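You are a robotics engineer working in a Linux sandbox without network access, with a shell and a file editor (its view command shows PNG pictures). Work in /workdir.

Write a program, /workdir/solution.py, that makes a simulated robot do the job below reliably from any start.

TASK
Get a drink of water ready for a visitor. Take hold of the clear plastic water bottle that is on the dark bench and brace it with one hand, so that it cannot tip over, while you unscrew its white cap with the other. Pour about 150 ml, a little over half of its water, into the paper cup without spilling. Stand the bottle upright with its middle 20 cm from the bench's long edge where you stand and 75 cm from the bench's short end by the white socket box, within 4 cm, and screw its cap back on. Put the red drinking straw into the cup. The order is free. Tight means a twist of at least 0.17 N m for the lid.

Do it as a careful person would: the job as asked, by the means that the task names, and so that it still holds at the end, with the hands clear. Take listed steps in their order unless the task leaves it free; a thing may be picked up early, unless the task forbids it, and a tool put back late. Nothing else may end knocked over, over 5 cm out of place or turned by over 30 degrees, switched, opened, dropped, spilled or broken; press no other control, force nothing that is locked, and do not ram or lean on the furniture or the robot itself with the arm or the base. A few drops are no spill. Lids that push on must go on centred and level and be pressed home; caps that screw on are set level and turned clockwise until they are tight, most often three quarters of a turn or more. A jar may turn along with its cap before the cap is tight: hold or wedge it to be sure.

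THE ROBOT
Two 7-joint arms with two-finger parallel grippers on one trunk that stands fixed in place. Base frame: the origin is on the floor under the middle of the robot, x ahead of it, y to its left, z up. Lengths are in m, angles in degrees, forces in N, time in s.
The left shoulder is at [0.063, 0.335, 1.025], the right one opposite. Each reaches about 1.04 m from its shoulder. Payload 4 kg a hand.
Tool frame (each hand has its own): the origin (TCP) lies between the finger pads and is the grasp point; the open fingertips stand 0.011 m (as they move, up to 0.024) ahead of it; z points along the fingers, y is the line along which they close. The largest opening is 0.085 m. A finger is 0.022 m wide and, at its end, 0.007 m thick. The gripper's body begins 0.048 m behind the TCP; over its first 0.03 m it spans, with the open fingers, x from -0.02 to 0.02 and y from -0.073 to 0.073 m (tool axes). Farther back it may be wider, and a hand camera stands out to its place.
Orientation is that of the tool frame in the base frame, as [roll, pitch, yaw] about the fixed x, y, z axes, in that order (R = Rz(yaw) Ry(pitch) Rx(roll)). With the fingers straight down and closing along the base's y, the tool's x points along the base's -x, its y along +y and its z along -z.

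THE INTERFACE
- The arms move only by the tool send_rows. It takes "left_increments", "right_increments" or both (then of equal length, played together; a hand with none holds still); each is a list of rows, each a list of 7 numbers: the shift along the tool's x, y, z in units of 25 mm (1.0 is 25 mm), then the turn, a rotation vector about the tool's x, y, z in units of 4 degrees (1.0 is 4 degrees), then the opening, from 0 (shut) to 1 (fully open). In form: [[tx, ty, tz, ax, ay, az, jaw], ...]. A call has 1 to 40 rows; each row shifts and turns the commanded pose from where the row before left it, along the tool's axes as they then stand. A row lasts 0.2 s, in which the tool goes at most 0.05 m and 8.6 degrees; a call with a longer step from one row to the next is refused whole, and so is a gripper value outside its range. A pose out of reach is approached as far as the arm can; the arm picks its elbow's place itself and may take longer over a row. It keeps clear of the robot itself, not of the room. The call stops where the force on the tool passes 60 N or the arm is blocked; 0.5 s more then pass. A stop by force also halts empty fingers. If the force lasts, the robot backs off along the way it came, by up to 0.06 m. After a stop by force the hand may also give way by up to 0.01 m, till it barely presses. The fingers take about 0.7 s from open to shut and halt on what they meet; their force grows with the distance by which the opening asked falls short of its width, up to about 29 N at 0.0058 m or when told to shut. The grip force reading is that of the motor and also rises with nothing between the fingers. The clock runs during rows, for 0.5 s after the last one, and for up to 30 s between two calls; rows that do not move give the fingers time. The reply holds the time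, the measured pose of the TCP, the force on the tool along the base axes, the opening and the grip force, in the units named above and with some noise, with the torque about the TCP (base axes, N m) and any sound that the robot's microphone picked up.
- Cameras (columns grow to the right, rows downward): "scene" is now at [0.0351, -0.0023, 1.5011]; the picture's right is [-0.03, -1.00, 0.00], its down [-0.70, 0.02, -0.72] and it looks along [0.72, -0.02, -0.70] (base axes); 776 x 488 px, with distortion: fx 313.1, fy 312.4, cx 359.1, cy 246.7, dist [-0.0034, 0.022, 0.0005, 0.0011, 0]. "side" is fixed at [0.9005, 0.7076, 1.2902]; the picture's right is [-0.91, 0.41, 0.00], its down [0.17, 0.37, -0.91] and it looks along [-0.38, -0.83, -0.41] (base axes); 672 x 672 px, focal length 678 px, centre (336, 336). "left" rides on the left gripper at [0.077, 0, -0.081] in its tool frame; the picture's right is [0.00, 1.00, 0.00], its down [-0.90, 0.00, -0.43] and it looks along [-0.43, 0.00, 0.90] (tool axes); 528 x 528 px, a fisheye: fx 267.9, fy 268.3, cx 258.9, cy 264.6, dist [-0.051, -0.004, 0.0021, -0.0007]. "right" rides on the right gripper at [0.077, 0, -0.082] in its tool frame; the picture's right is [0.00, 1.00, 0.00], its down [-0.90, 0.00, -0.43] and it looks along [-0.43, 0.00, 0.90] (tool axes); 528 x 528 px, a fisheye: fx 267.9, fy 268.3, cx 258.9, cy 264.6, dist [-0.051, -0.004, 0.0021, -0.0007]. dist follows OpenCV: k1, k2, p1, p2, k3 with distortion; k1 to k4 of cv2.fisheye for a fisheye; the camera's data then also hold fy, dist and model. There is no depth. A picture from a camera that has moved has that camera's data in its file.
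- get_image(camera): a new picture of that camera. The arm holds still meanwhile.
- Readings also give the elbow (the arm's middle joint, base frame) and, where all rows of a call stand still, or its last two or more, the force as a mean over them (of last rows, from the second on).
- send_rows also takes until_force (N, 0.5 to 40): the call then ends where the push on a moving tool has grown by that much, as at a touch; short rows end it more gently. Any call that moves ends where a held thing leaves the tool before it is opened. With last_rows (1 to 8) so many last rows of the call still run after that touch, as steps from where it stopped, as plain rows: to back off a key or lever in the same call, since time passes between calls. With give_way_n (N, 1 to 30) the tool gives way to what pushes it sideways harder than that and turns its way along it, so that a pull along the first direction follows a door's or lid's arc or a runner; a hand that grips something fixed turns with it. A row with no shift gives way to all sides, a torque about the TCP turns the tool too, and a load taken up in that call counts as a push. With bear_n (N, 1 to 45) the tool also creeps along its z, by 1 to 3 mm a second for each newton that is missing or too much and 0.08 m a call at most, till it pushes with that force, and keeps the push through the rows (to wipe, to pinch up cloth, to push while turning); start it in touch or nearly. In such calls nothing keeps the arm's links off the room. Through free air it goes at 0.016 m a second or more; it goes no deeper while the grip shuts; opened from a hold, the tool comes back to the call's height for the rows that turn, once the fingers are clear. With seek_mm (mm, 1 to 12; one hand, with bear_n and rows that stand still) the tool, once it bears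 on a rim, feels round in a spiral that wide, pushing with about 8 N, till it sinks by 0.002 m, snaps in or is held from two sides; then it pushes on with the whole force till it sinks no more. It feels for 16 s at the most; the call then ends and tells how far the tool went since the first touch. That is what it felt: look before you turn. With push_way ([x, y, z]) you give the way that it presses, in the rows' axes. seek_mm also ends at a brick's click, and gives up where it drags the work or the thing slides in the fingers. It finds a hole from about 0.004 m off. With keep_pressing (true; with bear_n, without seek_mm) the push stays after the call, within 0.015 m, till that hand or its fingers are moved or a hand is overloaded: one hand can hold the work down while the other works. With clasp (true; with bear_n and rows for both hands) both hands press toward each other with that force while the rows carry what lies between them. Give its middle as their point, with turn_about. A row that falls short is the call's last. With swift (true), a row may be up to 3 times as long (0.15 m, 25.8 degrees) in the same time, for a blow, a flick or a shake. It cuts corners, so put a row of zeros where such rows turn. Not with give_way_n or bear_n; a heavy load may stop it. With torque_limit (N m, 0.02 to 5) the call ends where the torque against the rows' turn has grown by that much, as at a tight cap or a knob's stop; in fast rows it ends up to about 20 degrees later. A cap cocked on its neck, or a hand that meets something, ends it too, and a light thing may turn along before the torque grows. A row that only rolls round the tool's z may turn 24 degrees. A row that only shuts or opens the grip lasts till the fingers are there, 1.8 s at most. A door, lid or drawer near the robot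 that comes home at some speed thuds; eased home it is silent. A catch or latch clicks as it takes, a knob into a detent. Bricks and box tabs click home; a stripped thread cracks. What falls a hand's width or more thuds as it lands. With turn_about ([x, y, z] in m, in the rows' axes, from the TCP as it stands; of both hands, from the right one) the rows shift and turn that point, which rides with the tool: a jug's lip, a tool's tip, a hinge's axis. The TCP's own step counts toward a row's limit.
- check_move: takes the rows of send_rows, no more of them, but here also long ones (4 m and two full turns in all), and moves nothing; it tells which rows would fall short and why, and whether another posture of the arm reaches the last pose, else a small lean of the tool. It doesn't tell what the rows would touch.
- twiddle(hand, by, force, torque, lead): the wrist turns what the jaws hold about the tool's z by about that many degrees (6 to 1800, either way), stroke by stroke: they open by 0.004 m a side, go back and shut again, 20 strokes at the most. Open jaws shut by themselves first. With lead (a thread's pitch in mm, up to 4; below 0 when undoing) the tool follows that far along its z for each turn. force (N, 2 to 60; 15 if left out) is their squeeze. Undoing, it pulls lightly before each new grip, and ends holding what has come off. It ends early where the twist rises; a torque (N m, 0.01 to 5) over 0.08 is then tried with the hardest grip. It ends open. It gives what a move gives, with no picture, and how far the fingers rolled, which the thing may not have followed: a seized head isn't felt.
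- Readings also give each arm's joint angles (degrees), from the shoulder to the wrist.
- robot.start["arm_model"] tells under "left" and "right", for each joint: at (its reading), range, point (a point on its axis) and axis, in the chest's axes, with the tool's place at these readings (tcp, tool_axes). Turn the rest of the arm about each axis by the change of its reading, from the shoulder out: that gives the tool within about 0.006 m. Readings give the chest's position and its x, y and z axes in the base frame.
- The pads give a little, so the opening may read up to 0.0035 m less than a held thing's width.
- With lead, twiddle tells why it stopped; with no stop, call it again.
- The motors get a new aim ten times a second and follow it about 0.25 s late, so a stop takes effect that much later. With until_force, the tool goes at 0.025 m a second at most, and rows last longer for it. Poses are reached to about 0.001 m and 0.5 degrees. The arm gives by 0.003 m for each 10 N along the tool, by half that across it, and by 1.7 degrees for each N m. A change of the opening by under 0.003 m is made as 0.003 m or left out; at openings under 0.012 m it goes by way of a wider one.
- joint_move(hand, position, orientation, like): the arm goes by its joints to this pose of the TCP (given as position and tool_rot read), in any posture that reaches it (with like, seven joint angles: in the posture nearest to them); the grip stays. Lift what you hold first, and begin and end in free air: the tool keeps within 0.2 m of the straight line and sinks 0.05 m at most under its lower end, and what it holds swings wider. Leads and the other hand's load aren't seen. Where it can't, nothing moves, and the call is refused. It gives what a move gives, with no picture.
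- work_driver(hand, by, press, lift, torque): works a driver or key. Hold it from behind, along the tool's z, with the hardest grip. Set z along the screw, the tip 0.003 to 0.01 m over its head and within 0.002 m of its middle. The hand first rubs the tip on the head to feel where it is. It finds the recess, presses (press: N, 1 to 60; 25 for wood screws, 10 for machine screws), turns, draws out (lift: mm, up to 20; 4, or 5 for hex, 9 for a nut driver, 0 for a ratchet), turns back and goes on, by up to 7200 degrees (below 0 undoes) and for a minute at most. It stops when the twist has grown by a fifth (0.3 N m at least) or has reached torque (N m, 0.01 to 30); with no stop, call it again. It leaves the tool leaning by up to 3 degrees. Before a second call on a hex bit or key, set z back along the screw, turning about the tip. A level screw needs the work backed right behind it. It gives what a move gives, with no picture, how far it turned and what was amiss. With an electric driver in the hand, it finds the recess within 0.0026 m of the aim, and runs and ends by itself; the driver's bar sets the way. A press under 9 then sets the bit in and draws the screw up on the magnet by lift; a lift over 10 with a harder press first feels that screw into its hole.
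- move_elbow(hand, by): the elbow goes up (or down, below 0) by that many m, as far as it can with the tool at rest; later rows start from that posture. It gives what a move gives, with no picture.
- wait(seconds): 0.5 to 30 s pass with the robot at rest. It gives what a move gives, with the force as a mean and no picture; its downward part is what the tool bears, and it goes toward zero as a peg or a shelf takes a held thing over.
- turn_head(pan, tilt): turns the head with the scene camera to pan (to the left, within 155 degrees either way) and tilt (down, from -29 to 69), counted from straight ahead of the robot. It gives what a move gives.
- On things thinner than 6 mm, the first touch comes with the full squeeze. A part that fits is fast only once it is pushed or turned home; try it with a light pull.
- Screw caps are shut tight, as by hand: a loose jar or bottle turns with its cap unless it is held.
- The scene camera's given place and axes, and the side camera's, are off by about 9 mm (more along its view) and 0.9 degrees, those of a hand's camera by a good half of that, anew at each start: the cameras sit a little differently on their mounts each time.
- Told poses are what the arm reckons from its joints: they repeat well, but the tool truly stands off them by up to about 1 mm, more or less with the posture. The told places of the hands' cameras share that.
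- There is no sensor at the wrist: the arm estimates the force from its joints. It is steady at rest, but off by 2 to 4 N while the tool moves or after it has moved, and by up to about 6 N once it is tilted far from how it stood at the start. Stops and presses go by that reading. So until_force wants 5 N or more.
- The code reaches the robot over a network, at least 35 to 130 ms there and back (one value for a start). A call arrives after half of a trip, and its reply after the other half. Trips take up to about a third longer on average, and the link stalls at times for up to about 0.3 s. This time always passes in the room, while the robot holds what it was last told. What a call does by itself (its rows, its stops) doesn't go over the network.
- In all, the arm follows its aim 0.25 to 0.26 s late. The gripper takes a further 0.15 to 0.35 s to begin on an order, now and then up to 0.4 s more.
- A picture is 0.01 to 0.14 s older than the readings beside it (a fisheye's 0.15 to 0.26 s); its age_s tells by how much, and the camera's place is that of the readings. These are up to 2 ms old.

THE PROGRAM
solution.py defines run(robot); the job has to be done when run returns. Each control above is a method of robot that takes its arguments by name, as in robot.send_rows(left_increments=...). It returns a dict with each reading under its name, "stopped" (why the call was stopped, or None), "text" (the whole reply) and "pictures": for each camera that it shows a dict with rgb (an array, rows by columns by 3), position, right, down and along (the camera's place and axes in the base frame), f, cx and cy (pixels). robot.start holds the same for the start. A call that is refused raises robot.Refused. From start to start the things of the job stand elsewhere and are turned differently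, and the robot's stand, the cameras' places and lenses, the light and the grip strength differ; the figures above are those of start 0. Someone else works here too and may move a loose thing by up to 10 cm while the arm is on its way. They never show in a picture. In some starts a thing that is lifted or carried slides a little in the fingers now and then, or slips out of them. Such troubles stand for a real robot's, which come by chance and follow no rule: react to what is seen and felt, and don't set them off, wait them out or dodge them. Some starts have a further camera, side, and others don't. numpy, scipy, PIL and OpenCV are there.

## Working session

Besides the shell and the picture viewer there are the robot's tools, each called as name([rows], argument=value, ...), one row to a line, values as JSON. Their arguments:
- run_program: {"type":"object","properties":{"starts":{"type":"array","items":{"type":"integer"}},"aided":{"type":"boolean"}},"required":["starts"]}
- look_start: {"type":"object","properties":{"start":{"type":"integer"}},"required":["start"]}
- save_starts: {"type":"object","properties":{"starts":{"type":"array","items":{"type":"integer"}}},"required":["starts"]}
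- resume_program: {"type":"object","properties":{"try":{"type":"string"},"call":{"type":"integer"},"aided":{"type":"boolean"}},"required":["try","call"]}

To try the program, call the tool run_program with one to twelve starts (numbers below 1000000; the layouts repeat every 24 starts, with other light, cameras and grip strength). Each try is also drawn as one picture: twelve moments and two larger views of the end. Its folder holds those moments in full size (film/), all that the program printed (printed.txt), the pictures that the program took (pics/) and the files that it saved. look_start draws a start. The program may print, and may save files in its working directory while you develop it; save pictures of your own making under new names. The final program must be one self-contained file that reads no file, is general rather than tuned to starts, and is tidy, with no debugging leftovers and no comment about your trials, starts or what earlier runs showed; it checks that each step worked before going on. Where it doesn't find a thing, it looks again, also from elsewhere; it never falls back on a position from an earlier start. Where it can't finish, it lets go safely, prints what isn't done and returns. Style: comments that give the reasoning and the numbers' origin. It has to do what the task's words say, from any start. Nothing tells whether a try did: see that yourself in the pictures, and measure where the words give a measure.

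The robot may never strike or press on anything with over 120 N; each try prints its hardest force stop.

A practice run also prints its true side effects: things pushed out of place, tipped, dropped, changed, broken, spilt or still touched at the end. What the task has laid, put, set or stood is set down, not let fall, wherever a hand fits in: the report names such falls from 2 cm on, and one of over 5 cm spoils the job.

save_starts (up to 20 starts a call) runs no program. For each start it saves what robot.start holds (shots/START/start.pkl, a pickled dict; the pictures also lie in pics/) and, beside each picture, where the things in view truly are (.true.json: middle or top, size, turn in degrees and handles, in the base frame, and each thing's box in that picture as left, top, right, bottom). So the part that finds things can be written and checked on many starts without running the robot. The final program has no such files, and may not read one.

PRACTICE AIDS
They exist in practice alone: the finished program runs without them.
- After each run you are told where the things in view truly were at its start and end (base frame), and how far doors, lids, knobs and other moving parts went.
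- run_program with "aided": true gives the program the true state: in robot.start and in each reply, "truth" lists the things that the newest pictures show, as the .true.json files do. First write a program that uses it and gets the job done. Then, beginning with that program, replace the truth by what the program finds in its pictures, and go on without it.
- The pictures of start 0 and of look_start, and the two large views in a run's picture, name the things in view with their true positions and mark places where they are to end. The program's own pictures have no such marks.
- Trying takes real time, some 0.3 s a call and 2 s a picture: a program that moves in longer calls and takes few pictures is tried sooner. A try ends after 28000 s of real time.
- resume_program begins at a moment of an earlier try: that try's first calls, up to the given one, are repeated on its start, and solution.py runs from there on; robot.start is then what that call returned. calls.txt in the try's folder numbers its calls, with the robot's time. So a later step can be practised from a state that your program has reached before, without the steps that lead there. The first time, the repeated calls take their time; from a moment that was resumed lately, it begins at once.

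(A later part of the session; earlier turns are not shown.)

```bash
cd /workdir; cat dev/p4_job.py
```

```text
# ----------------------------------------------------------------------------------------------- the job

# Poses to look over the bench from, 0.4 m above it and short of its edge; the later ones are second looks.
LOOKOUTS = {hand: [(np.array([0.52, y, 1.2]), aim(yaw, 45)) for y, yaw in stands]
            for hand, stands in (('left', ((0.33, -10), (0.15, -20), (0.45, -25))),
                                 ('right', ((-0.22, 10), (-0.40, 10), (-0.32, -10))))}
# Scores from which a thing counts as seen: under what it gives in a poor view, over what the bare bench gives.
SEEN = {find_bottle: 0.45, find_cup: 0.38, find_cap: 0.35}
# A thing may have been moved by 0.1 m since it was last seen; it is sought a little farther round than that.
NEARBY = (0.13, 0.13)
CARRY_H = 0.035     # of the bottle's foot: clear of the straw even after a slide, and too low for a harmful fall
CAP_DEPTH = 0.010   # the cap's top lies this far ahead of the TCP, so that the fingertips just cover its side
STRAW_TIP = 0.165   # from the grip to the straw's lower end: the fingers then stay well above the cup's lip


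def cap_grip(place, R):
    """The pose, turned so, that has the fingers round the cap as it lies on the bench."""
    return at(place, CAP_H / 2) - (CAP_DEPTH + CAP_H / 2) * R[:, 2], R


def straw_grip(ends, lean, roll):
    """The pose that takes the straw near ends[0], with the fingertips' lower corner on the bench.

    The fingers lean toward the far end, so that the straw later hangs down from a hand that is nearly
    level. Rolled about the straw, the hand reaches farther out.
    """
    along = unit(ends[1] - ends[0])
    R = turn(along, roll) @ aim(bearing(-along), 90 + lean)
    return at(ends[0] + (STRAW_L - STRAW_TIP) * along, 0) - R @ FINGERTIP, R


class Job:
    """The steps of the job. Each looks at how things stand first, so it can be run again after a mishap."""

    def __init__(self, robot):
        self.rig = Rig(robot)
        self.edge = self.end = None                   # x of the bench's near edge, y of its right end
        self.bottle = self.cup = self.straw = None    # as last seen; the straw by its two ends
        self.slide = 0.0                              # how far the held bottle has slid down in the jaws
        self.grip_reading = None                      # grip_height() as it read when the bottle was taken
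        self.in_hand = dict.fromkeys(SHOULDER)
        self.rest = None                              # the pose in which the left hand can lay down what it holds
        self.standing = True                          # whether the bottle's foot is on the bench
        self.opened = self.straw_put = False

    # ---- finding things

    def bench_zone(self):
        """Middle and half size of the part of the bench that the arms can reach."""
        return np.array([self.edge + 0.21, self.end + 0.65]), (0.2, 0.62)

    def pick_out(self, find, views):
        """A thing's place anywhere on the bench, or None. A look-alike off the bench seems to stand at
        a different place in each view, so each view's best place is scored in all of them."""
        leads = [find(view, *self.bench_zone())[0] for view in views]
        fits = max(([find(view, lead, (0.03, 0.03)) for view in views] for lead in leads),
                   key=lambda fits: sum(quality for _, quality in fits))
        good = [(apart(place, view.origin), k) for k, (view, (place, quality)) in enumerate(zip(views, fits))
                if quality > SEEN[find]]
        return fits[min(good)[1]][0] if good else None

    def straw_on_bench(self, view, least=STRAW_L - 0.03):
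        centre, span = self.bench_zone()
        return find_straw(view, at(centre, STRAW_R), np.eye(3), span, least)

    def pick_out_straw(self, views):
        return next((ends for ends in map(self.straw_on_bench, views) if ends is not None), None)

    def hunt(self, name, find):
        """Look from one set of lookouts after another, with the hands that are free to, till find succeeds."""
        hands = [hand for hand in SHOULDER if self.in_hand[hand] != 'bottle']
        for k in range(len(LOOKOUTS['left'])):
            for hand in hands:
                self.rise(hand)
                self.rig.travel(hand, LOOKOUTS[hand][k])
            found = find([self.rig.look(hand) for hand in hands])
            if found is not None:
                return found
        raise Failure(f'the {name} is nowhere to be seen')

    def rise(self, hand):
        """Bring a hand up over all that stands on the bench, and as far back as its reach needs."""
        p, R = self.rig.pose(hand)
        if p[2] < BENCH_Z + 0.28:
            ups = [(at(p - back * heading(radial(hand, p)), 0.3), R) for back in (0.04, 0.08, 0.12, 0.16)]
            self.rig.move(hand, next((up for up in ups if slack(hand, [up]) > 0), ups[0]))

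    def sight(self, find, view, place, span=NEARBY):
        """A thing's place in one view, near where it was last seen, or None."""
        place, quality = find(view, place, span)
        return place if quality > SEEN[find] else None

    def survey(self):
        """Measure the bench, and find bottle, cup and straw."""
        def everything(views):
            left, right = views
            if len(self.rig.cameras) < 2:
                return None
            if self.edge is None:
                self.edge = find_border(left, (0.7, left.origin[1]), heading(0), 0.5)
            if self.end is None and self.edge is not None:
                self.end = find_border(right, (self.edge + 0.17, -0.6), heading(90), 0.28)
            if self.end is None:
                return None
            if self.bottle is None:
                self.bottle = self.pick_out(find_bottle, views)
            if self.cup is None:
                self.cup = self.pick_out(find_cup, views)
            if self.straw is None:
                self.straw = self.pick_out_straw(views)
            return None if any(thing is None for thing in (self.bottle, self.cup, self.straw)) else True

        self.hunt('bench, bottle, cup or straw', everything)

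    # ---- handling the bottle

    def posts(self, with_bottle=False):
        """What stands in a hand's way, as upright cylinders."""
        posts = [(self.cup, CUP_R, CUP_H)]
        if with_bottle and self.bottle is not None:
            posts.append((self.bottle, BOTTLE_R, CAP_TOP))
        return posts

    def plan_grasp(self):
        """Poses high before, level before and round the bottle, on a way that passes the cup.

        The hand comes level if it can; dipped, its wrist passes over a cup that stands in the way.
        """
        straight, plans = radial('right', self.bottle), []
        for dip, yaw in itertools.product((0, 15, 30), straight + np.arange(-50, 51, 5)):
            grasp = at(self.bottle, GRIP_H), aim(yaw)
            near = grasp[0] - 0.1 * heading(yaw), aim(yaw, dip)
            high = near[0] + 0.22 * UP - 0.04 * heading(yaw), aim(yaw, 2)   # dead level, roll and yaw are one
            way = fill_in([high, near, grasp], 0.03, 10)
            room, spare = clearance(way, hand_balls(FULL_OPEN), self.posts()), slack('right', way)
            if room > 0.008 and spare > 0:
                merit = min(room, 0.035) + min(spare, 0.02) - 1e-4 * abs(yaw - straight) - 3e-4 * dip
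                plans.append((merit, high, near, grasp))
        if not plans:
            raise Failure('the hand has no free way to the bottle')
        return max(plans, key=lambda plan: plan[0])[1:]

    def take_bottle(self):
        """Come down before the bottle and take it, looking again at each stage in case it has been moved."""
        rig = self.rig
        if self.in_hand['right'] == 'bottle':
            return
        for _ in range(4):
            if self.bottle is None:
                self.bottle = self.hunt('bottle', lambda views: self.pick_out(find_bottle, views))
            high, near, grasp = self.plan_grasp()
            bottle, cup = self.bottle, self.cup
            self.rise('right')
            # Low and level, the wrist is bent upward; rows can't take it there from the other bend.
            rig.travel('right', high, wrist=-1)
            for stage in (None, ((high[0] + near[0]) / 2, high[1]), near):
                if stage:
                    rig.move('right', stage)
                view = rig.look('right')
                self.bottle = self.sight(find_bottle, view, self.bottle)
                seen, quality = find_cup(view, self.cup, NEARBY)
                if quality > 0.5:       # the cup is often out of sight from here, so only a clear sighting counts
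                    self.cup = seen
                if self.bottle is None or apart(self.bottle, bottle) > 0.015 or apart(self.cup, cup) > 0.02:
                    break
            else:
                rig.move('right', (at(self.bottle, GRIP_H), grasp[1]), step=0.015)
                self.close_on_bottle()
                return
        raise Failure('the bottle is never where it was last seen')

    def close_on_bottle(self):
        """With the open jaws round the standing bottle: centre them on it, so as not to tilt it, and close."""
        rig = self.rig
        p, R = rig.pose('right')
        self.bottle = self.sight(find_bottle, rig.look('right'), p, (0.03, 0.03))
        if self.bottle is None:
            raise Failure('the bottle is not between the fingers')
        rig.move('right', (at(self.bottle, GRIP_H), aim(bearing(R[:, 2]))), step=0.01)
        rig.grip('right', HOLD)
        self.in_hand['right'], self.standing, self.slide = 'bottle', True, 0.0
        self.feel_bottle()
        self.grip_reading = grip_height(rig.look('right'))

    def holds_bottle(self):
        """Whether the bottle still pushes back on the jaws. It isn't given up on one low reading alone."""
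        if self.in_hand['right'] and self.rig.squeeze('right') < 3 and self.rig.mean_squeeze('right') < 3:
            self.in_hand['right'], self.standing, self.bottle = None, True, None
        return self.in_hand['right'] is not None

    def feel_bottle(self):
        if not self.holds_bottle():
            raise Failure('the bottle is not in the hand')

    def check_hold(self, limit=0.012):
        """Look how far the bottle has slid. Past the limit, its narrowing shoulder nears the pads.

        As it slides it also tips toward the camera, so that its label seems to move 1.5 times as far.
        After a long slide the blue band is hidden by the hand, and what is found instead is much paler.
        """
        view = self.rig.look('right')
        self.feel_bottle()
        (height, blue), (first_height, first_blue) = grip_height(view), self.grip_reading
        slide = (height - first_height) / 1.5 if blue > 0.7 * first_blue else CARRY_H
        self.slide = max(slide, 0.0)
        if abs(slide) > limit:
            raise Failure('the bottle has slid in the fingers')
        return view

    def carry(self, goal, yaw, check=True):
        """Carry the bottle upright to over a place, as low as the cup allows, checking the hold on the way."""
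        rig = self.rig
        p, R = rig.pose('right')
        start = bearing(R[:, 2])
        route = [(p, start), (goal, yaw)]
        beyond = p[0] - self.edge - FREE_DEPTH
        if beyond > 0.01 and self.standing:     # back out from among the exhibits the way the hand came in
            route.insert(1, (p - min(beyond / R[0, 2], 0.1) * R[:, 2], start))
        balls = np.vstack([hand_balls(HOLD), bottle_balls()])
        for lift in (CARRY_H, 0.06, 0.08, 0.11, CUP_H + CARRY_H):
            way = [(at(place, GRIP_H + lift), aim(facing)) for place, facing in route]
            if clearance(fill_in(way), balls, self.posts()) > 0.012:
                break
        if lift > CARRY_H:
            way.append((at(goal, GRIP_H + CARRY_H), aim(yaw)))
        self.standing = False
        for k, (q, S) in enumerate(fill_in(way, 0.15, 90)):
            rig.move('right', (q + self.slide * UP, S), step=0.02 if k else 0.01, angle=5)
            if check and k:
                self.check_hold()
        rig.raise_elbow('right')

    def set_down(self):
        """Lower the bottle till it stands, and open the jaws."""
        self.rig.lower('right', GRIP_H - 0.004)
        self.rig.grip('right', FULL_OPEN)
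        self.in_hand['right'], self.standing, self.bottle = None, True, self.rig.pose('right')[0][:2]

    def back_off(self):
        """Draw the open right hand back from the bottle and up."""
        rig = self.rig
        p, R = rig.pose('right')
        yaw = bearing(R[:, 2])
        for dip in (0, 15, 30):
            back = p - 0.1 * heading(yaw), aim(yaw, dip)
            if clearance(fill_in([(p, R), back]), hand_balls(FULL_OPEN), self.posts()) > 0.008:
                break
        rig.move('right', back, step=0.015)
        rig.move('right', (at(back[0], 0.32), aim(yaw, 15)))

    def free_spot(self, near):
        """The place nearest to near where the bottle can stand: on the bench, off the straw, away from the cup."""
        line = np.linspace(*self.straw, 20)
        spots = [np.array([x, y]) for x in self.edge + np.linspace(0.05, FREE_DEPTH - 0.02, 7)
                 for y in near[1] + np.linspace(-0.3, 0.3, 25)]
        for spot in sorted([near[:2]] + spots, key=lambda spot: apart(spot, near)):
            pose = [(at(spot, GRIP_H), aim(radial('right', spot)))]
            if (0.04 < spot[0] - self.edge < FREE_DEPTH and min(apart(spot, point) for point in line) > BOTTLE_R + 0.012
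                    and clearance(pose, hand_balls(FULL_OPEN), self.posts()) > 0.03 and slack('right', pose) > -0.005):
                return spot
        raise Failure('there is no free place for the bottle')

    def put_bottle_by(self):
        """Stand the held bottle at the nearest free place, whatever its hold is like."""
        if not self.standing:
            spot = self.free_spot(self.rig.pose('right')[0])
            self.carry(spot, radial('right', spot), check=False)
        self.set_down()

    def leave_bottle(self):
        if self.holds_bottle():
            self.put_bottle_by()
            self.back_off()

    def brace_bottle(self):
        """Stand the bottle where both hands can work on it, and hold it there.

        Pointing down over the cap, the left hand reaches to x = 0.71 straight before its shoulder, and
        the right hand, level, just gets there too. The bottle is let go and taken anew, so that it
        stands plumb even if it has turned in the fingers.
        """
        self.take_bottle()
        station = self.free_spot(np.array([max(min(self.edge + 0.07, 0.706), self.edge + 0.042), 0.36]))
        if not self.standing or apart(self.bottle, station) > 0.02:
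            self.carry(station, radial('right', station))
            self.set_down()
            self.close_on_bottle()

    # ---- the cap

    def sight_top(self, score, height):
        """The middle of the cap or neck, seen from two opposite sides so that the camera's error cancels."""
< truncated lines 293-478 >
...      radius = np.interp(down + BOTTLE_H, *BOTTLE_PROFILE.T)
        along = down * np.sin(angle) + radius * np.cos(angle) - short
        under = down * np.cos(angle) - radius * np.sin(angle)
        floor = np.where(along > -CUP_R - 0.012, CUP_H + 0.008, CARRY_H)
        mouth = at(self.cup, (floor - under).max()) - short * heading(yaw - 90)
        return mouth - (BOTTLE_H - GRIP_H - self.slide) * R[:, 0], R

    def tilt(self, start, end, angle=2.0):
        """Tilt the bottle along the way of pour_pose, by that angle a row."""
        tilts = np.linspace(start, end, int(abs(end - start) / 5) + 2)[1:]
        self.rig.move('right', *map(self.pour_pose, tilts), step=0.01, angle=angle)

    def come_to_cup(self):
        """Bring the upright bottle beside the cup in two stages, each turned so as to see the cup past it."""
        stages = [(0.08, 25), (0.0, 20)]
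        for _ in range(6):
            gap, aside = stages[0]
            planned, yaw = self.cup, self.pour_yaw()
            self.carry(self.pour_pose(0)[0] + gap * heading(yaw + 90), yaw - aside)
            # Past 7 mm of slide the bottle has tipped by some 3 degrees, and its mouth would stray.
            cup = self.sight(find_cup, self.check_hold(0.007), self.cup)
            self.cup = self.hunt('cup', lambda views: self.pick_out(find_cup, views)) if cup is None else cup
            if cup is not None and apart(cup, planned) < 0.03:
                stages.pop(0)
                if not stages:
                    return
        raise Failure("the cup can't be seen from beside it")

    def gauge_cup(self):
        """At 75 degrees nothing runs yet and the camera looks into the cup: the cup's exact place and content."""
        view = self.check_hold()
        foot, quality = fit_lip(view, find_cup(view, self.cup, (0.02, 0.02))[0])
        if quality < 0.35:
            raise Failure('the cup is not under the bottle')
        self.cup = foot[:2]
        return foot, water_in_cup(view, foot, 2 * POUR_ML)

    def pour(self):
        """Tilt by small steps, reading the cup's water line after each.

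        Once the water runs, each degree brings about 20 ml, of which some 8 ml are still to come when
        the line is read. The bottle is then tilted back and the line read at rest; if need be, more follows.
        """
        rig = self.rig
        self.take_bottle()
        self.come_to_cup()
        rig.move('right', self.pour_pose(0), step=0.012, angle=3)
        try:
            self.tilt(0, 75, angle=3)
            foot, ml = self.gauge_cup()
            tilt = 78
            for _ in range(3):
                ml = ml or 0
                if ml > POUR_ML - 14:
                    return
                reached, most = 75, ml + 30
                while ml < POUR_ML - 14 and tilt < 99:      # by 99 degrees the bottle is nearly empty
                    step = float(np.clip((POUR_ML - 8 - ml) / 22, 0.5, 2))
                    tilt, most = tilt + step, most + 35 * step
                    self.tilt(reached, tilt, angle=0.7 if reached > 75 else 1.5)
                    reached = tilt
                    seen = water_in_cup(rig.look('right', settle=2), foot, most)
                    self.feel_bottle()
                    if seen:
                        ml, most = seen, seen + 30
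                    elif ml or tilt > 91:                   # water must be in the cup by now, but it isn't seen
                        break
                self.tilt(reached, 75)
                rig.call('wait', seconds=1)
                foot, ml = self.gauge_cup()
                if ml is None:
                    raise Failure('no water shows in the cup')
            if ml < POUR_ML - 25:
                raise Failure(f'only {ml:.0f} ml came out')
        finally:
            self.tilt(float(np.degrees(np.arccos(np.clip(rig.pose('right')[1][2, 0], -1, 1)))), 0, angle=3)

    def goal(self):
        return np.array([self.edge + FROM_EDGE, self.end + FROM_END])

    def clear_goal(self):
        """A straw that lies at the bottle's place, or too near it for the hand to pass, goes in the cup first."""
        if find_straw(self.rig.look('left'), at(self.goal(), STRAW_R), np.eye(3), (0.075, 0.075), 0.04) is not None:
            self.leave_bottle()
            self.put_straw()

    def stand_bottle(self):
        goal = self.goal()
        if self.in_hand['right'] or self.bottle is None or apart(self.bottle, goal) > 0.02:
            self.take_bottle()
            self.carry(goal, radial('right', goal))
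            self.set_down()
            self.back_off()
            self.bottle = self.sight(find_bottle, self.rig.look('right'), goal)
        if self.bottle is None or apart(self.bottle, goal) > 0.02:
            raise Failure('the bottle does not stand at its place')

    # ---- the straw, which the left hand takes while the right one watches

    def plan_insertion(self, tip, along):
        """The poses over and in the cup for a straw with this tip and direction in the tool frame, or None."""
        straight, plans = radial('left', self.cup), []
        plumb = np.degrees(np.arctan2(along[2], -along[0]))     # the dip at which the straw hangs straight down
        for yaw, slant in itertools.product(straight + np.array([0, -15, 15]), (-20, -10, 0, 10, 20, 25)):
            R = aim(yaw, plumb - slant)
            # The tip ends 7 mm over the cup's floor, and off its middle so that a slanted straw clears the lip.
            inside = at(self.cup, CUP_FLOOR + 0.007) + 0.0008 * slant * heading(yaw) - R @ tip, R
            over = inside[0] - 0.145 * R @ along, R
            way = fill_in([over, inside], 0.04)
            room, spare = clearance(way, hand_balls(0.025), self.posts(True)), slack('left', way)
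            if room > 0.005 and spare > 0:
                merit = min(room, 0.025) + min(spare, 0.02) - 1e-4 * (abs(slant) + abs(yaw - straight))
                plans.append((merit, over, inside))
        return max(plans, key=lambda plan: plan[0])[1:] if plans else None

    def plan_straw(self):
        """The straw's ends (the upper one first) and the lean and roll that suit both the pick and the cup.

        The surest grips are tried first. Rolled any farther, the higher finger would pass over the straw.
        """
        straw = self.straw[np.argsort(-self.straw[:, 1])]
        for roll, lean, ends in itertools.product((0, 6, -6), (25, 35, 15, 45), (straw, straw[::-1])):
            p, R = straw_grip(ends, lean, roll)
            way = fill_in([(p + (-0.04, 0, 0.07), R), (p, R)], 0.03)
            if (clearance(way, hand_balls(0.025), self.posts(True)) > 0.008 and slack('left', way) > 0
                    and self.plan_insertion(R.T @ (ends[1] - p), R.T @ unit(ends[1] - ends[0]))):
                return ends, lean, roll
        raise Failure("the hand can't bring the straw to the cup")

    def watch_pose(self):
        """Where the right hand waits to see the straw over the cup: 0.28 m off, square to the left arm.
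        It points 25 degrees short of the cup, which spares its wrist; the fisheye sees the cup all the same."""
        away = radial('left', self.cup) - 90
        return at(self.cup, 0.34) + 0.28 * heading(away), aim(away + 180 - 25, 20)

    def pick_straw(self, ends, lean, roll):
        """Take the straw up off the bench; gives its tip and direction in the tool frame."""
        rig = self.rig
        p, R = straw_grip(ends, lean, roll)
        high = p + (-0.12, 0, 0.3), R
        rig.travel('left', high)
        rig.grip('left', 0.025)
        for offset in ((-0.04, 0, 0.07), (0, 0, 0.012)):
            # From close by the fingers hide the far end; the near one and the direction are what counts.
            seen = self.straw_on_bench(rig.look('left'), least=0.12)
            if seen is not None and (seen[1] - seen[0]) @ (ends[1] - ends[0]) < 0:
                seen = seen[::-1]
            if seen is None or apart(seen[0], ends[0]) > 0.03:
                raise Failure('the straw is not where it was')
            ends = np.array([seen[0], seen[0] + STRAW_L * unit(seen[1] - seen[0])])
            p, R = straw_grip(ends, lean, roll)
            rig.move('left', (p + offset, R), step=0.02)

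        # The fingertips find the bench and then rise a hair, so as not to stick on it and close with a jerk.
        for _ in range(3):      # the force reading wanders, so a stop well short of the bench doesn't count
            rig.lower('left', p[2] - BENCH_Z - 0.006)
            if rig.pose('left')[0][2] < p[2] + 0.0025:
                break
        rig.shift('left', 0.0015 * UP)
        # The straw is a thin tube: it is held from about 6 mm down and crushed under 4.6 mm. The jaws land up
        # to 1 mm off what is asked, so they ask for what is safe till one closing holds. Under 6 mm they may
        # go to the full squeeze, so that is the last resort.
        for opening in 9 * [0.00605] + 9 * [0.0059]:
            rig.grip('left', opening)
            if rig.mean_squeeze('left') > 1:
                break
            rig.grip('left', 0.014)
        else:
            raise Failure('the fingers did not get the straw')
        p, R = self.rest = rig.pose('left')
        self.in_hand['left'] = 'straw'
        rig.shift('left', (-0.02, 0, 0.03), step=0.01)
        rig.move('left', high)
        return R.T @ (ends[1] - p), R.T @ unit(ends[1] - ends[0])

    def feel_straw(self):
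        if self.rig.mean_squeeze('left') < 0.4:
            self.in_hand['left'] = None
            raise Failure('the straw has left the hand')

    def insert_straw(self, tip, along):
        """Bring the straw over the cup, see from the side where its tip and the cup are, and put it in."""
        rig, settled = self.rig, False
        for _ in range(4):
            self.feel_straw()
            plan = self.plan_insertion(tip, along)
            if plan is None:
                raise Failure('the straw has turned too far in the fingers')
            over, inside = plan
            rig.move('left', over)
            if settled:
                break
            rig.raise_elbow('left')
            view = rig.look('right')
            seen, cup = held_straw(view, rig.pose('left')), self.sight(find_cup, view, self.cup)
            if seen is None or cup is None:
                self.feel_straw()
                raise Failure("the straw and the cup can't both be seen")
            settled = np.linalg.norm(seen[0] - tip) < 0.02 and apart(cup, self.cup) < 0.02
            (tip, along), self.cup = seen, cup
        else:
            raise Failure("the straw's tip can't be brought over the cup")
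        rig.move('left', inside, step=0.015)
        rig.grip('left', 0.04)
        self.in_hand['left'] = None
        rig.shift('left', 0.02 * UP - 0.07 * inside[1][:, 2])
        rig.shift('left', 0.1 * UP - 0.03 * inside[1][:, 2], step=0.025)

    def straw_in_cup(self, view):
        """Whether a red streak rises from the cup's mouth."""
        across = unit(np.cross(UP, at(self.cup, 0) - view.origin))
        ends = find_straw(view, at(self.cup, 0.16), (UP, across), (0.12, 0.15), 0.05)
        return ends is not None and min(apart(end, self.cup) for end in ends) < CUP_R

    def put_straw(self):
        rig = self.rig
        if self.straw_put:
            return
        ends = self.straw_on_bench(rig.look('left'))
        self.straw = self.hunt('straw', self.pick_out_straw) if ends is None else ends
        grip = self.plan_straw()
        self.rise('right')
        rig.move('right', self.watch_pose())
        cup = self.sight(find_cup, rig.look('right'), self.cup)
        self.cup = self.hunt('cup', lambda views: self.pick_out(find_cup, views)) if cup is None else cup
        if cup is None:
            raise Failure('the cup is not where it was')
        self.insert_straw(*self.pick_straw(*grip))
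        # Leaning toward one camera the straw is a mere dot, but then the other has it from the side.
        self.straw_put = any(self.straw_in_cup(rig.look(hand)) for hand in ('right', 'left'))
        rig.move('left', LOOKOUTS['left'][0])
        if not self.straw_put:
            raise Failure('the straw does not stand in the cup')

    # ---- mishaps

    def lay_down(self):
        """Lay the cap or the straw that the left hand holds on the bench."""
        rig = self.rig
        p, R = self.rest
        if apart(rig.pose('left')[0], p) > 0.04:
            self.rise('left')
            rig.move('left', (p + (-0.12, 0, 0.28), R))
        rig.move('left', (p + 0.025 * UP, R))
        rig.lower('left', p[2] - BENCH_Z - 0.003)
        rig.grip('left', 0.05)
        self.in_hand['left'] = None
        self.rise('left')

    def recover(self):
        """After a failed step: the straw laid down, the left hand away from the bottle, and the bottle
        standing, either in a fresh grip or with the right hand drawn back."""
        rig = self.rig
        if self.in_hand['left'] == 'straw':
            self.lay_down()
        if apart(rig.pose('left')[0], rig.pose('right')[0]) < 0.08:
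            self.park_left()
        p, R = rig.pose('right')
        if self.holds_bottle():
            self.put_bottle_by()
            self.close_on_bottle()
            return
        rig.grip('right', FULL_OPEN)
        if p[2] < BENCH_Z + 0.2 and R[2, 0] > 0.8:      # low and level, the jaws may be round the bottle
            self.back_off()

    def let_go(self):
        """Set down whatever the hands still hold, and take them clear."""
        self.leave_bottle()
        if self.in_hand['left']:
            self.lay_down()
        for hand in SHOULDER:
            self.rise(hand)


def attempt(action, name):
    try:
        action()
    except Failure as why:
        print(f'While {name}: {why}.')
        return False
    return True


def run(robot):
    job = Job(robot)
    # Each step with its name and the step it can't do without. The straw comes last: it would be in the
    # way of the pouring, and could tip the cup while that is empty.
    steps = [(job.survey, 'finding the things', None),
             (job.open_bottle, 'opening the bottle', job.survey),
             (job.pour, 'pouring the water', job.open_bottle),
             (job.close_bottle, 'screwing the cap back on', job.open_bottle),
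             (job.clear_goal, "clearing the bottle's place", job.survey),
             (job.stand_bottle, 'standing the bottle at its place', job.survey),
             (job.put_straw, 'putting the straw in the cup', job.survey)]
    undone = {}
    for step, name, needed in steps:
        undone[step] = name
        for _ in range(0 if needed in undone else 5):
            if attempt(step, name):
                del undone[step]
                break
            attempt(job.recover, 'recovering')
    if undone:
        attempt(job.let_go, 'letting go')
    print('Not done: ' + ', '.join(undone.values()) + '.' if undone else 'The drink is ready.')
```

```bash
cd /workdir; sed -n 288,482p dev/p4_job.py
```

```text
    # ---- the cap

    def sight_top(self, score, height):
        """The middle of the cap or neck, seen from two opposite sides so that the camera's error cancels."""
        rig, fits, views = self.rig, [], []
        for yaw in (-89, 89):
            rig.move('left', (at(self.bottle, CAP_TOP + 0.035) - 0.035 * heading(yaw), aim(yaw, 90)), angle=8)
            views.append(rig.look('left'))
            fits.append(find_top(views[-1], score, height, self.bottle))
        (a, b), qualities = zip(*fits)
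        rig.move('left', (at(self.bottle, CAP_TOP + 0.033), aim(0, 90)), angle=8)
        if min(qualities) < 0.3 or apart(a, b) > 0.012:
            raise Failure("the bottle's top can't be made out")
        return (a + b) / 2, views

    def holds_cap(self):
        """Whether the left jaws, told to shut, stay as wide as the cap."""
        self.in_hand['left'] = 'cap' if abs(self.rig.width('left') - 2 * CAP_R) < 0.004 else None
        return self.in_hand['left'] is not None

    def feel_cap(self):
        if not self.holds_cap():
            raise Failure('the cap is not in the hand')

    def cap_is_on(self):
        """Whether the bottle's top, seen by the parked left hand, looks more like the cap than the open neck."""
        view = self.rig.look('left')
        cap, ring = (find_top(view, *top, self.bottle)[1] for top in ((cap_score, CAP_TOP), (ring_score, NECK_RING[0])))
        return cap > ring + 0.15

    def twist_off(self):
        """Undo the cap that lies between the left fingers, and lift it clear of the neck."""
        rig = self.rig
        # The thread's pitch is 3 mm. The cap comes off within two turns, and the twiddle then ends holding it.
        rig.call('twiddle', hand='left', by=-900, force=20, torque=1.0, lead=-3)
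        self.feel_cap()
        rig.opening['left'], self.opened = 0.0, True
        p, R = rig.pose('left')
        rig.move('left', (at(p, CAP_TOP + 0.033), R), step=0.006)

    def park_left(self):
        """Bring the left hand beside the braced bottle's top; coming from over it, the wrist unwinds on the way."""
        rig = self.rig
        (p, R), beside = rig.pose('left'), at(rig.pose('right')[0], CAP_TOP + 0.035) + (-0.02, 0.1, 0)
        if apart(p, rig.pose('right')[0]) < 0.08:
            rig.move('left', (at(p, CAP_TOP + 0.035), R), step=0.01)
            rig.move('left', (beside - (0, 0.02, 0), aim(bearing(R[:, 0]) / 2, 90)), angle=8)
        rig.move('left', (beside, aim(0, 90)), angle=8)

    def rest_cap(self):
        """Keep the cap 5 mm over the bench, well left of the bottle: it can't bounce away from there."""
        self.rest = cap_grip((self.edge + 0.08, 0.53), aim(0, 90))
        self.rig.move('left', (self.rest[0] + 0.005 * UP, self.rest[1]))

    def open_bottle(self):
        rig = self.rig
        self.brace_bottle()
        if not self.opened:
            rig.opening['left'] = 0.05
            rig.move('left', (at(self.bottle - (0.06, 0), CAP_TOP + 0.06), aim(0, 90)))
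            cap, _ = self.sight_top(cap_score, CAP_TOP)
            rig.move('left', *[(at(cap, CAP_TOP + over), aim(0, 90)) for over in (0.03, CAP_DEPTH)], step=0.008)
            self.twist_off()
        self.park_left()
        if self.holds_cap():
            self.rest_cap()
        elif self.cap_is_on():
            self.opened = False
            raise Failure('the cap is still on the bottle')

    def cap_way(self, cap, dips):
        """The first of these dips that will do for the cap on the bench, with poses close over and round it."""
        for dip, aside in itertools.product(dips, (0, 25, -25)):
            p, R = cap_grip(cap, aim(radial('left', cap) + aside, dip))
            way = [(p + 0.03 * UP - 0.03 * R[:, 2], R), (p + 0.01 * UP, R)]
            if clearance(way, hand_balls(0.05), self.posts(True)) > 0.008 and slack('left', way) > 0:
                return dip, *way
        raise Failure('the hand has no free way to the cap')

    def turn_cap_over(self):
        """Roll the hand half a turn at the bench's edge, where its camera can hang down beyond.

        Taken at a dip of 30 degrees and held out at 15, the cap then meets the bench tilted by 45; it
        settles upright from under 70. Only off to the left has the wrist's last joint room for this roll.
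        """
        (p, R), (q, S) = cap_grip((self.edge + 0.07, 0.58), aim(-20, 15)), self.rig.pose('left')
        # At a height of 0.16 the hand passes over the cup, and its wrist stays bent upward.
        back = q - (q[0] - p[0]) * S[:, 2] / S[0, 2]
        self.rig.move('left', (at(q, 0.16), S), (at(back, 0.16), S),
                      *[(at(p, 0.16), R @ turn(UP, roll)) for roll in (0, 90, 180)])
        self.rest = p, R @ turn(UP, 180)

    def fetch_cap(self):
        """Take up the cap where it has fallen, with the bottle stood out of the way. Upside down, or too far
        out for the fingers to point straight down, it is first taken at a slant and laid down anew."""
        rig = self.rig
        self.stand_bottle()
        for _ in range(4):
            cap = self.hunt('cap', lambda views: self.pick_out(find_cap, views))
            if cap[0] > self.edge + FREE_DEPTH + 0.05:
                raise Failure('the cap lies among the exhibits')
            rig.grip('left', 0.05)
            _, (p, R), _ = self.cap_way(cap, (60, 45))
            rig.move('left', (p + (-0.06, 0, 0.22), R), (p, R))
            view = rig.look('left')
            cap, quality = find_top(view, cap_score, CAP_H, cap)
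            if quality < 0.4:
                continue
            dip, *way = self.cap_way(cap, (30,) if upside_down(view, cap) else (90, 60))
            rig.move('left', *way, step=0.01)
            rig.lower('left', way[1][0][2] - BENCH_Z - 0.014)
            rig.shift('left', 0.002 * UP)
            rig.grip('left', 0.0)
            self.feel_cap()
            rig.shift('left', 0.03 * UP)
            if dip == 90:
                return self.rest_cap()
            if dip == 30:
                self.turn_cap_over()
            else:
                self.rest = cap_grip((self.edge + 0.07, 0.5), aim(10, dip))
            self.lay_down()
        raise Failure("the cap can't be taken the right way up")

    def seat_cap(self, neck):
        """Set the cap down over the neck. Left on the rim, it would fall when the twiddle opens the jaws.

        It fits with under 1 mm to spare and then sits 5 mm lower than on the rim. How high that is depends
        on how deep it lies in the jaws, so the rim is touched first, well off the middle.
        """
        rig = self.rig

        def touch(place):
            rig.move('left', *[(at(p, CAP_TOP + 0.025), aim(0, 90)) for p in (rig.pose('left')[0], place)], step=0.006)
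            rig.lower('left', CAP_TOP - 0.004, force=5)
            return rig.pose('left')[0][2]

        def seated():
            return rig.pose('left')[0][2] < rim - 0.0035

        rim = touch(neck - (0.007, 0))
        for aside in ((0, 0), (0.004, 0), (-0.004, 0), (0, 0.004), (0, -0.004)):     # a seek covers 4 mm
            rim = max(rim, touch(neck + aside))
            if not seated() and not rig.send('left', np.zeros((3, 6)), bear_n=10, seek_mm=5):
                # The seek felt nothing and ended at its spiral's edge, perhaps with the bottle's top in tow.
                p, R = rig.pose('left')
                rig.move('left', (at(neck + aside, p[2] - BENCH_Z), R))
            if seated():
                return
        raise Failure('the cap does not go over the neck')

    def close_bottle(self):
        rig = self.rig
        if not self.holds_cap():
            self.fetch_cap()
        self.brace_bottle()
        self.park_left()
        neck, views = self.sight_top(ring_score, NECK_RING[0])
        self.feel_cap()
        # The cap was taken centred; its fit in the picture is good to 3 mm, so only a greater shift counts.
        aside = np.mean([held_cap(view) for view in views])
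        self.seat_cap(neck - (aside, 0) if abs(aside) > 0.003 else neck)
        # 0.3 N m leaves a margin over the 0.17 that counts as tight.
        reply = rig.call('twiddle', hand='left', by=900, force=20, torque=0.3, lead=3)
        rig.opening['left'], self.in_hand['left'] = 0.05, None
        # The thread takes some 250 degrees; a cocked cap jams long before that.
        if 'twist' not in str(reply['stopped']) or reply['fingers rolled'] < 180:
            self.twist_off()
            raise Failure(f'the cap did not go on properly ({reply["stopped"]})')
        self.park_left()
        closed = self.cap_is_on()
        rig.move('left', LOOKOUTS['left'][0])
        if not closed:
            raise Failure('the cap is not on the bottle')

    # ---- pouring

    def pour_yaw(self):
        """The way the hand points to pour; it rolls about this line, and the bottle's mouth swings to its right."""
        return max(5, radial('right', self.cup) + 8)

    def pour_pose(self, tilt):
        """The pose with the bottle tilted so far, its mouth on the way in to the middle of the cup and as low
        as can be: 8 mm over the lip where the bottle reaches over the cup, and its foot off the bench."""
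        yaw, angle = self.pour_yaw(), np.radians(tilt)
        # Late in the tilt the hand also turns about the bottle's axis, so that its wrist rises clear of the bench.
        R = turn(heading(yaw), tilt) @ aim(yaw) @ turn([1, 0, 0], -np.interp(tilt, (45, 75), (0, 25)))
        short = np.interp(tilt, (0, 45, 70), (0.16, 0.05, -0.002))
        down = np.linspace(-BOTTLE_H, 0, 60)
        radius = np.interp(down + BOTTLE_H, *BOTTLE_PROFILE.T)
        along = down * np.sin(angle) + radius * np.cos(angle) - short
        under = down * np.cos(angle) - radius * np.sin(angle)
        floor = np.where(along > -CUP_R - 0.012, CUP_H + 0.008, CARRY_H)
        mouth = at(self.cup, (floor - under).max()) - short * heading(yaw - 90)
```

```bash
cd /workdir; cat dev/p3_rig.py; cat mont.py; cat build.sh; cat dev/x_res220.py; cat dev/x_fetch.py
```

```text
# ------------------------------------------------------------------------------------------------ moving

class Rig:
    """The robot's controls in terms of poses. A call that is refused or goes wrong raises Failure."""

    def __init__(self, robot):
        self.robot = robot
        self.now = robot.start
        self.opening = dict.fromkeys(SHOULDER, FULL_OPEN)
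        self.cameras = {}

    def call(self, name, **arguments):
        try:
            reply = getattr(self.robot, name)(**arguments)
        except self.robot.Refused as why:
            raise Failure(f'{name} was refused ({why})') from None
        if 'left_position' in reply:
            self.now = reply
        return reply

    def pose(self, hand):
        rotation = Rotation.from_euler('xyz', self.now[hand + '_tool_rot'], degrees=True)
        return np.array(self.now[hand + '_position']), rotation.as_matrix()

    def width(self, hand):
        return self.now[hand + '_grip_width']

    def squeeze(self, hand):
        return self.now[hand + '_grasp_force']

    def mean_squeeze(self, hand):
        """The mean of four readings of the grip force, since each has some 0.4 N of noise."""
        return np.mean([self.call('wait', seconds=0.5)[hand + '_grasp_force'] for _ in range(4)])

    def send(self, hand, rows, **options):
        rows = [[float(v) for v in row] + [self.opening[hand] / FULL_OPEN] for row in rows]
        return self.call('send_rows', **{hand + '_increments': rows}, **options)['stopped']

    def follow(self, hand, way, step, angle, **options):
        """Go through poses in rows of at most that step and angle; tells why it was stopped, if it was."""
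        poses = fill_in([self.pose(hand), *way], step, angle)
        rows = [np.r_[R.T @ (q - p) / 0.025, Rotation.from_matrix(R.T @ S).as_rotvec(degrees=True) / 4]
                for (p, R), (q, S) in zip(poses, poses[1:])]
        for part in np.array_split(rows, -(-len(rows) // 40)):
            stopped = self.send(hand, part, **options)
            if stopped:
                return stopped
        return None

    def move(self, hand, *way, step=0.025, angle=6.0):
        """Go through poses in free air. A pose out of reach stops nothing, so the arrival is checked."""
        stopped = self.follow(hand, way, step, angle)
        (p, R), (q, S) = self.pose(hand), way[-1]
        if stopped or np.linalg.norm(q - p) > 0.015 or Rotation.from_matrix(R.T @ S).magnitude() > np.radians(4):
            raise Failure(f'the {hand} hand did not get where it was sent ({stopped or "out of reach"})')

    def shift(self, hand, by, step=0.015):
        p, R = self.pose(hand)
        self.move(hand, (p + by, R), step=step)

    def lower(self, hand, height, force=6):
        """Go gently straight down till something is touched, to that height at the most."""
        p, R = self.pose(hand)
        return self.follow(hand, [(at(p, height), R)], 0.003, 6, until_force=force)

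    def travel(self, hand, pose, wrist=0):
        """A long way high over the bench: by the joints, so as to end in a known posture, or else by rows."""
        try:
            self.call('joint_move', hand=hand, position=pose[0].tolist(), like=posture(hand, pose, wrist)[0],
                      orientation=Rotation.from_matrix(pose[1]).as_euler('xyz', degrees=True).tolist())
        except Failure:
            self.move(hand, pose)

    def raise_elbow(self, hand):
        """Rows let the elbow drift down and outward, toward the things on the bench; this puts it back."""
        top, elbow = posture(hand, self.pose(hand))[1], np.array(self.now[hand + '_elbow'])
        if np.linalg.norm(top - elbow) > 0.08:
            self.call('move_elbow', hand=hand, by=float(top[2] - elbow[2] + 0.01))

    def grip(self, hand, opening):
        self.opening[hand] = opening
        self.send(hand, [np.zeros(6)])

    def look(self, hand, settle=0.5):
        """A hand camera's view. Its picture lags the readings by up to 0.26 s, so the arm rests first."""
        self.call('wait', seconds=settle)
        picture = self.call('get_image', camera=hand)['pictures'][hand]
        if hand not in self.cameras and self.opening[hand] == FULL_OPEN:
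            *correction, quality = calibrate(picture, self.pose(hand))
            if quality > 0.35:
                self.cameras[hand] = correction
        return View(picture, self.pose(hand), *self.cameras.get(hand, ()))


import sys,cv2,numpy as np
def montage(ims,cols,scale=1.0,labels=None):
    ims=[cv2.resize(i,None,fx=scale,fy=scale,interpolation=cv2.INTER_AREA if scale<1 else cv2.INTER_CUBIC) for i in ims]
    h=max(i.shape[0] for i in ims); w=max(i.shape[1] for i in ims)
    rows=(len(ims)+cols-1)//cols
    M=np.zeros((rows*h,cols*w,3),np.uint8)
    for k,i in enumerate(ims):
        r,c=divmod(k,cols); M[r*h:r*h+i.shape[0],c*w:c*w+i.shape[1]]=i
        if labels: cv2.putText(M,str(labels[k]),(c*w+4,r*h+18),0,0.6,(0,255,255),2)
    return M
if __name__=='__main__':
    out=sys.argv[1]; cols=int(sys.argv[2]); sc=float(sys.argv[3]); fs=sys.argv[4:]
    cv2.imwrite(out,montage([cv2.imread(f) for f in fs],cols,sc,[f.split('/')[-3][-8:]+'/'+f.split('/')[-1][:-4] if f.count('/')>1 else f for f in fs]))
#!/bin/bash
# build.sh [dev|final] [extra files]
cd /workdir; cat dev/p1_geometry.py dev/p2_seeing.py dev/p3_rig.py dev/p4_job.py > dev/final.py
cp dev/final.py solution.py
if [ "$1" != final ]; then cat dev/log2.py >> solution.py; fi
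shift; for f in "$@"; do cat $f >> solution.py; done
python3 -c "import ast;ast.parse(open('solution.py').read())" && wc -l solution.py

CALS={'left':[[0.00122, 0.00194, -0.00435], [0.97576, 1.00697, 1.01825]],'right':[[-0.00094, 0.00083, -0.00688], [0.97391, 0.99499, 1.03287]]}
def resumed(robot, held=True, cap=False):
    job=Job(robot); rig=job.rig
    job.edge,job.end=0.6111,-0.55; job.cup=np.array([0.765,-0.273]); job.straw=np.array([[0.7132,0.3041,0.7935],[0.712,0.0781,0.7935]])
    rig.cameras={h:[np.array(c) for c in CALS[h]] for h in CALS}
    job.rest=at((0.715,0.53),CAP_H+CAP_DEPTH),aim(0,90)
    if held:
        rig.opening['right']=HOLD; job.in_hand['right']='bottle'; job.bottle=rig.pose('right')[0][:2]; job.standing=rig.pose('right')[0][2]<0.895
        job.grip_reading=grip_height(rig.look('right'))
    rig.opening['left']=0.0
    if cap: job.in_hand['left']='cap'
    return job
def _run(robot):
    global upside_down
    job=resumed(robot); rig=job.rig; job.opened=True
    if job.holds_cap() and attempt(job.rest_cap,'resting'):
        rig.grip('left',0.045); rig.shift('left',0.03*UP); rig.grip('left',0.0)
    real=upside_down; once=[True]
    def fake(view,cap):
        r=real(view,cap); print('upside down',r,cap,TRUTH['lid']['centre'],TRUTH['lid']['tilt'])
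        return once.pop() if once else r
    upside_down=fake
    for k in range(3):
        if attempt(job.close_bottle,'closing'): break
        attempt(job.recover,'recovering')
    job.stand_bottle(); rig.look('left')
```

```bash
cd /workdir; ls runs/055_start104/pics | head -80 | tr '\n' ' '; sed -n 40,175p runs/055_start104/calls.txt | cut -c1-200
```

```text
000_left.json 000_left.png 000_right.json 000_right.png 000_scene.json 000_scene.png 000_side.json 000_side.png 006_left.json 006_left.png 008_right.json 008_right.png 012_right.json 012_right.png 015_right.json 015_right.png 019_right.json 019_right.png 022_right.json 022_right.png 027_right.json 027_right.png 032_right.json 032_right.png 035_right.json 035_right.png 039_right.json 039_right.png 044_right.json 044_right.png 048_right.json 048_right.png 054_left.json 054_left.png 058_left.json 058_left.png 074_right.json 074_right.png 077_right.json 077_right.png 079_right.json 079_right.png 084_right.json 084_right.png 086_right.json 086_right.png 091_right.json 091_right.png 094_right.json 094_right.png 098_right.json 098_right.png 101_right.json 101_right.png 105_right.json 105_right.png 108_right.json 108_right.png 111_right.json 111_right.png 115_right.json 115_right.png 118_right.json 118_right.png 123_right.json 123_right.png 129_right.json 129_right.png 132_right.json 132_right.png 135_right.json 135_right.png 140_right.json 140_right.png 144_right.json 144_right.png 149_left.json 149_left.png 152_left.json 152_left.png 40 62.9 s get_image
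41 65.1 s send_rows
42 68.0 s send_rows
43 69.1 s wait
44 69.2 s get_image
45 74.4 s send_rows
46 75.5 s wait
47 75.5 s get_image
48 78.5 s send_rows
49 79.9 s send_rows
50 105.8 s twiddle
51 107.0 s send_rows
52 107.8 s send_rows
53 110.5 s send_rows
54 113.3 s send_rows
55 115.9 s send_rows
56 117.4 s send_rows
57 119.4 s send_rows
58 120.5 s wait
59 120.5 s get_image
60 122.7 s send_rows
61 123.8 s wait
62 123.8 s get_image
63 124.9 s wait
64 125.0 s get_image
65 125.9 s send_rows
66 127.5 s send_rows
67 128.5 s wait
68 128.6 s get_image
69 129.7 s wait
70 129.8 s get_image
71 132.0 s send_rows
72 140.2 s send_rows
73 141.2 s wait
74 141.3 s get_image
75 142.8 s send_rows
76 145.3 s wait
77 145.4 s get_image
78 146.6 s send_rows
79 149.2 s wait
80 149.2 s get_image
81 150.7 s send_rows
82 153.2 s wait
83 153.3 s get_image
84 154.5 s send_rows
85 157.1 s wait
86 157.1 s get_image
87 158.6 s send_rows
88 161.1 s wait
89 161.2 s get_image
90 162.4 s send_rows
91 165.0 s wait
92 165.1 s get_image
93 166.3 s send_rows
94 168.8 s wait
95 168.9 s get_image
96 169.9 s send_rows
97 172.5 s wait
98 172.6 s get_image
99 175.6 s send_rows
100 177.2 s wait
101 178.2 s wait
102 178.3 s get_image
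103 186.3 s send_rows
104 187.1 s send_rows
105 188.9 s send_rows
106 190.0 s wait
107 190.1 s get_image
108 191.8 s send_rows
109 192.9 s wait
110 193.0 s get_image
111 194.8 s send_rows
112 195.8 s wait
113 195.9 s get_image
114 199.5 s send_rows
115 200.9 s send_rows
116 202.0 s wait
117 202.1 s get_image
118 202.9 s send_rows
119 204.8 s send_rows
120 205.9 s wait
121 205.9 s get_image
122 208.5 s send_rows
123 211.5 s send_rows
124 212.6 s wait
125 212.7 s get_image
126 217.9 s send_rows
127 219.0 s wait
128 219.0 s get_image
129 222.0 s send_rows
130 223.5 s send_rows
131 225.0 s send_rows
132 226.4 s send_rows
133 228.1 s send_rows
134 245.3 s send_rows
135 246.1 s send_rows
136 247.2 s send_rows
137 248.6 s send_rows
138 265.8 s send_rows
139 266.5 s send_rows
140 267.9 s send_rows
141 269.2 s send_rows
142 286.4 s send_rows
143 287.2 s send_rows
144 288.6 s send_rows
145 289.9 s send_rows
146 307.1 s send_rows
147 307.9 s send_rows
148 309.1 s send_rows
149 310.4 s send_rows
150 327.6 s send_rows
151 328.4 s send_rows
152 329.4 s send_rows
153 330.8 s send_rows
154 331.5 s send_rows
155 332.5 s send_rows
156 333.7 s send_rows
157 334.8 s wait
158 334.8 s get_image
159 335.6 s send_rows
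160 337.6 s send_rows
161 338.7 s wait
162 338.8 s get_image
163 339.6 s send_rows
164 342.5 s send_rows
165 343.6 s wait
166 343.7 s get_image
167 349.1 s send_rows
168 350.2 s wait
169 350.2 s get_image
170 353.2 s send_rows
171 354.9 s send_rows
172 356.4 s send_rows
173 357.9 s send_rows
174 359.5 s send_rows
175 376.7 s send_rows
```

```bash
cd /workdir; P=runs/055_start104/pics; ls $P | grep left.png | tr '\n' ' '; python3 mont.py v/m.png 4 0.75 $P/054_left.png $P/058_left.png $P/149_left.png $P/152_left.png $P/196_left.png $P/200_left.png $P/243_left.png $P/246_left.png $P/288_left.png $P/291_left.png; ls runs/055_start104 runs/055_start104/film
```

```text
000_left.png 006_left.png 054_left.png 058_left.png 149_left.png 152_left.png 196_left.png 200_left.png 243_left.png 246_left.png 288_left.png 291_left.png 322_left.png 328_left.png 335_left.png 340_left.png 342_left.png 349_left.png 352_left.png 383_left.png 390_left.png 393_left.png runs/055_start104:
calls.txt
film
film.png
pics
printed.txt
solution.py

runs/055_start104/film:
00_0s.png
01_33s.png
02_58s.png
03_106s.png
04_140s.png
05_176s.png
06_223s.png
07_307s.png
08_397s.png
09_528s.png
10_669s.png
11_813s.png
```

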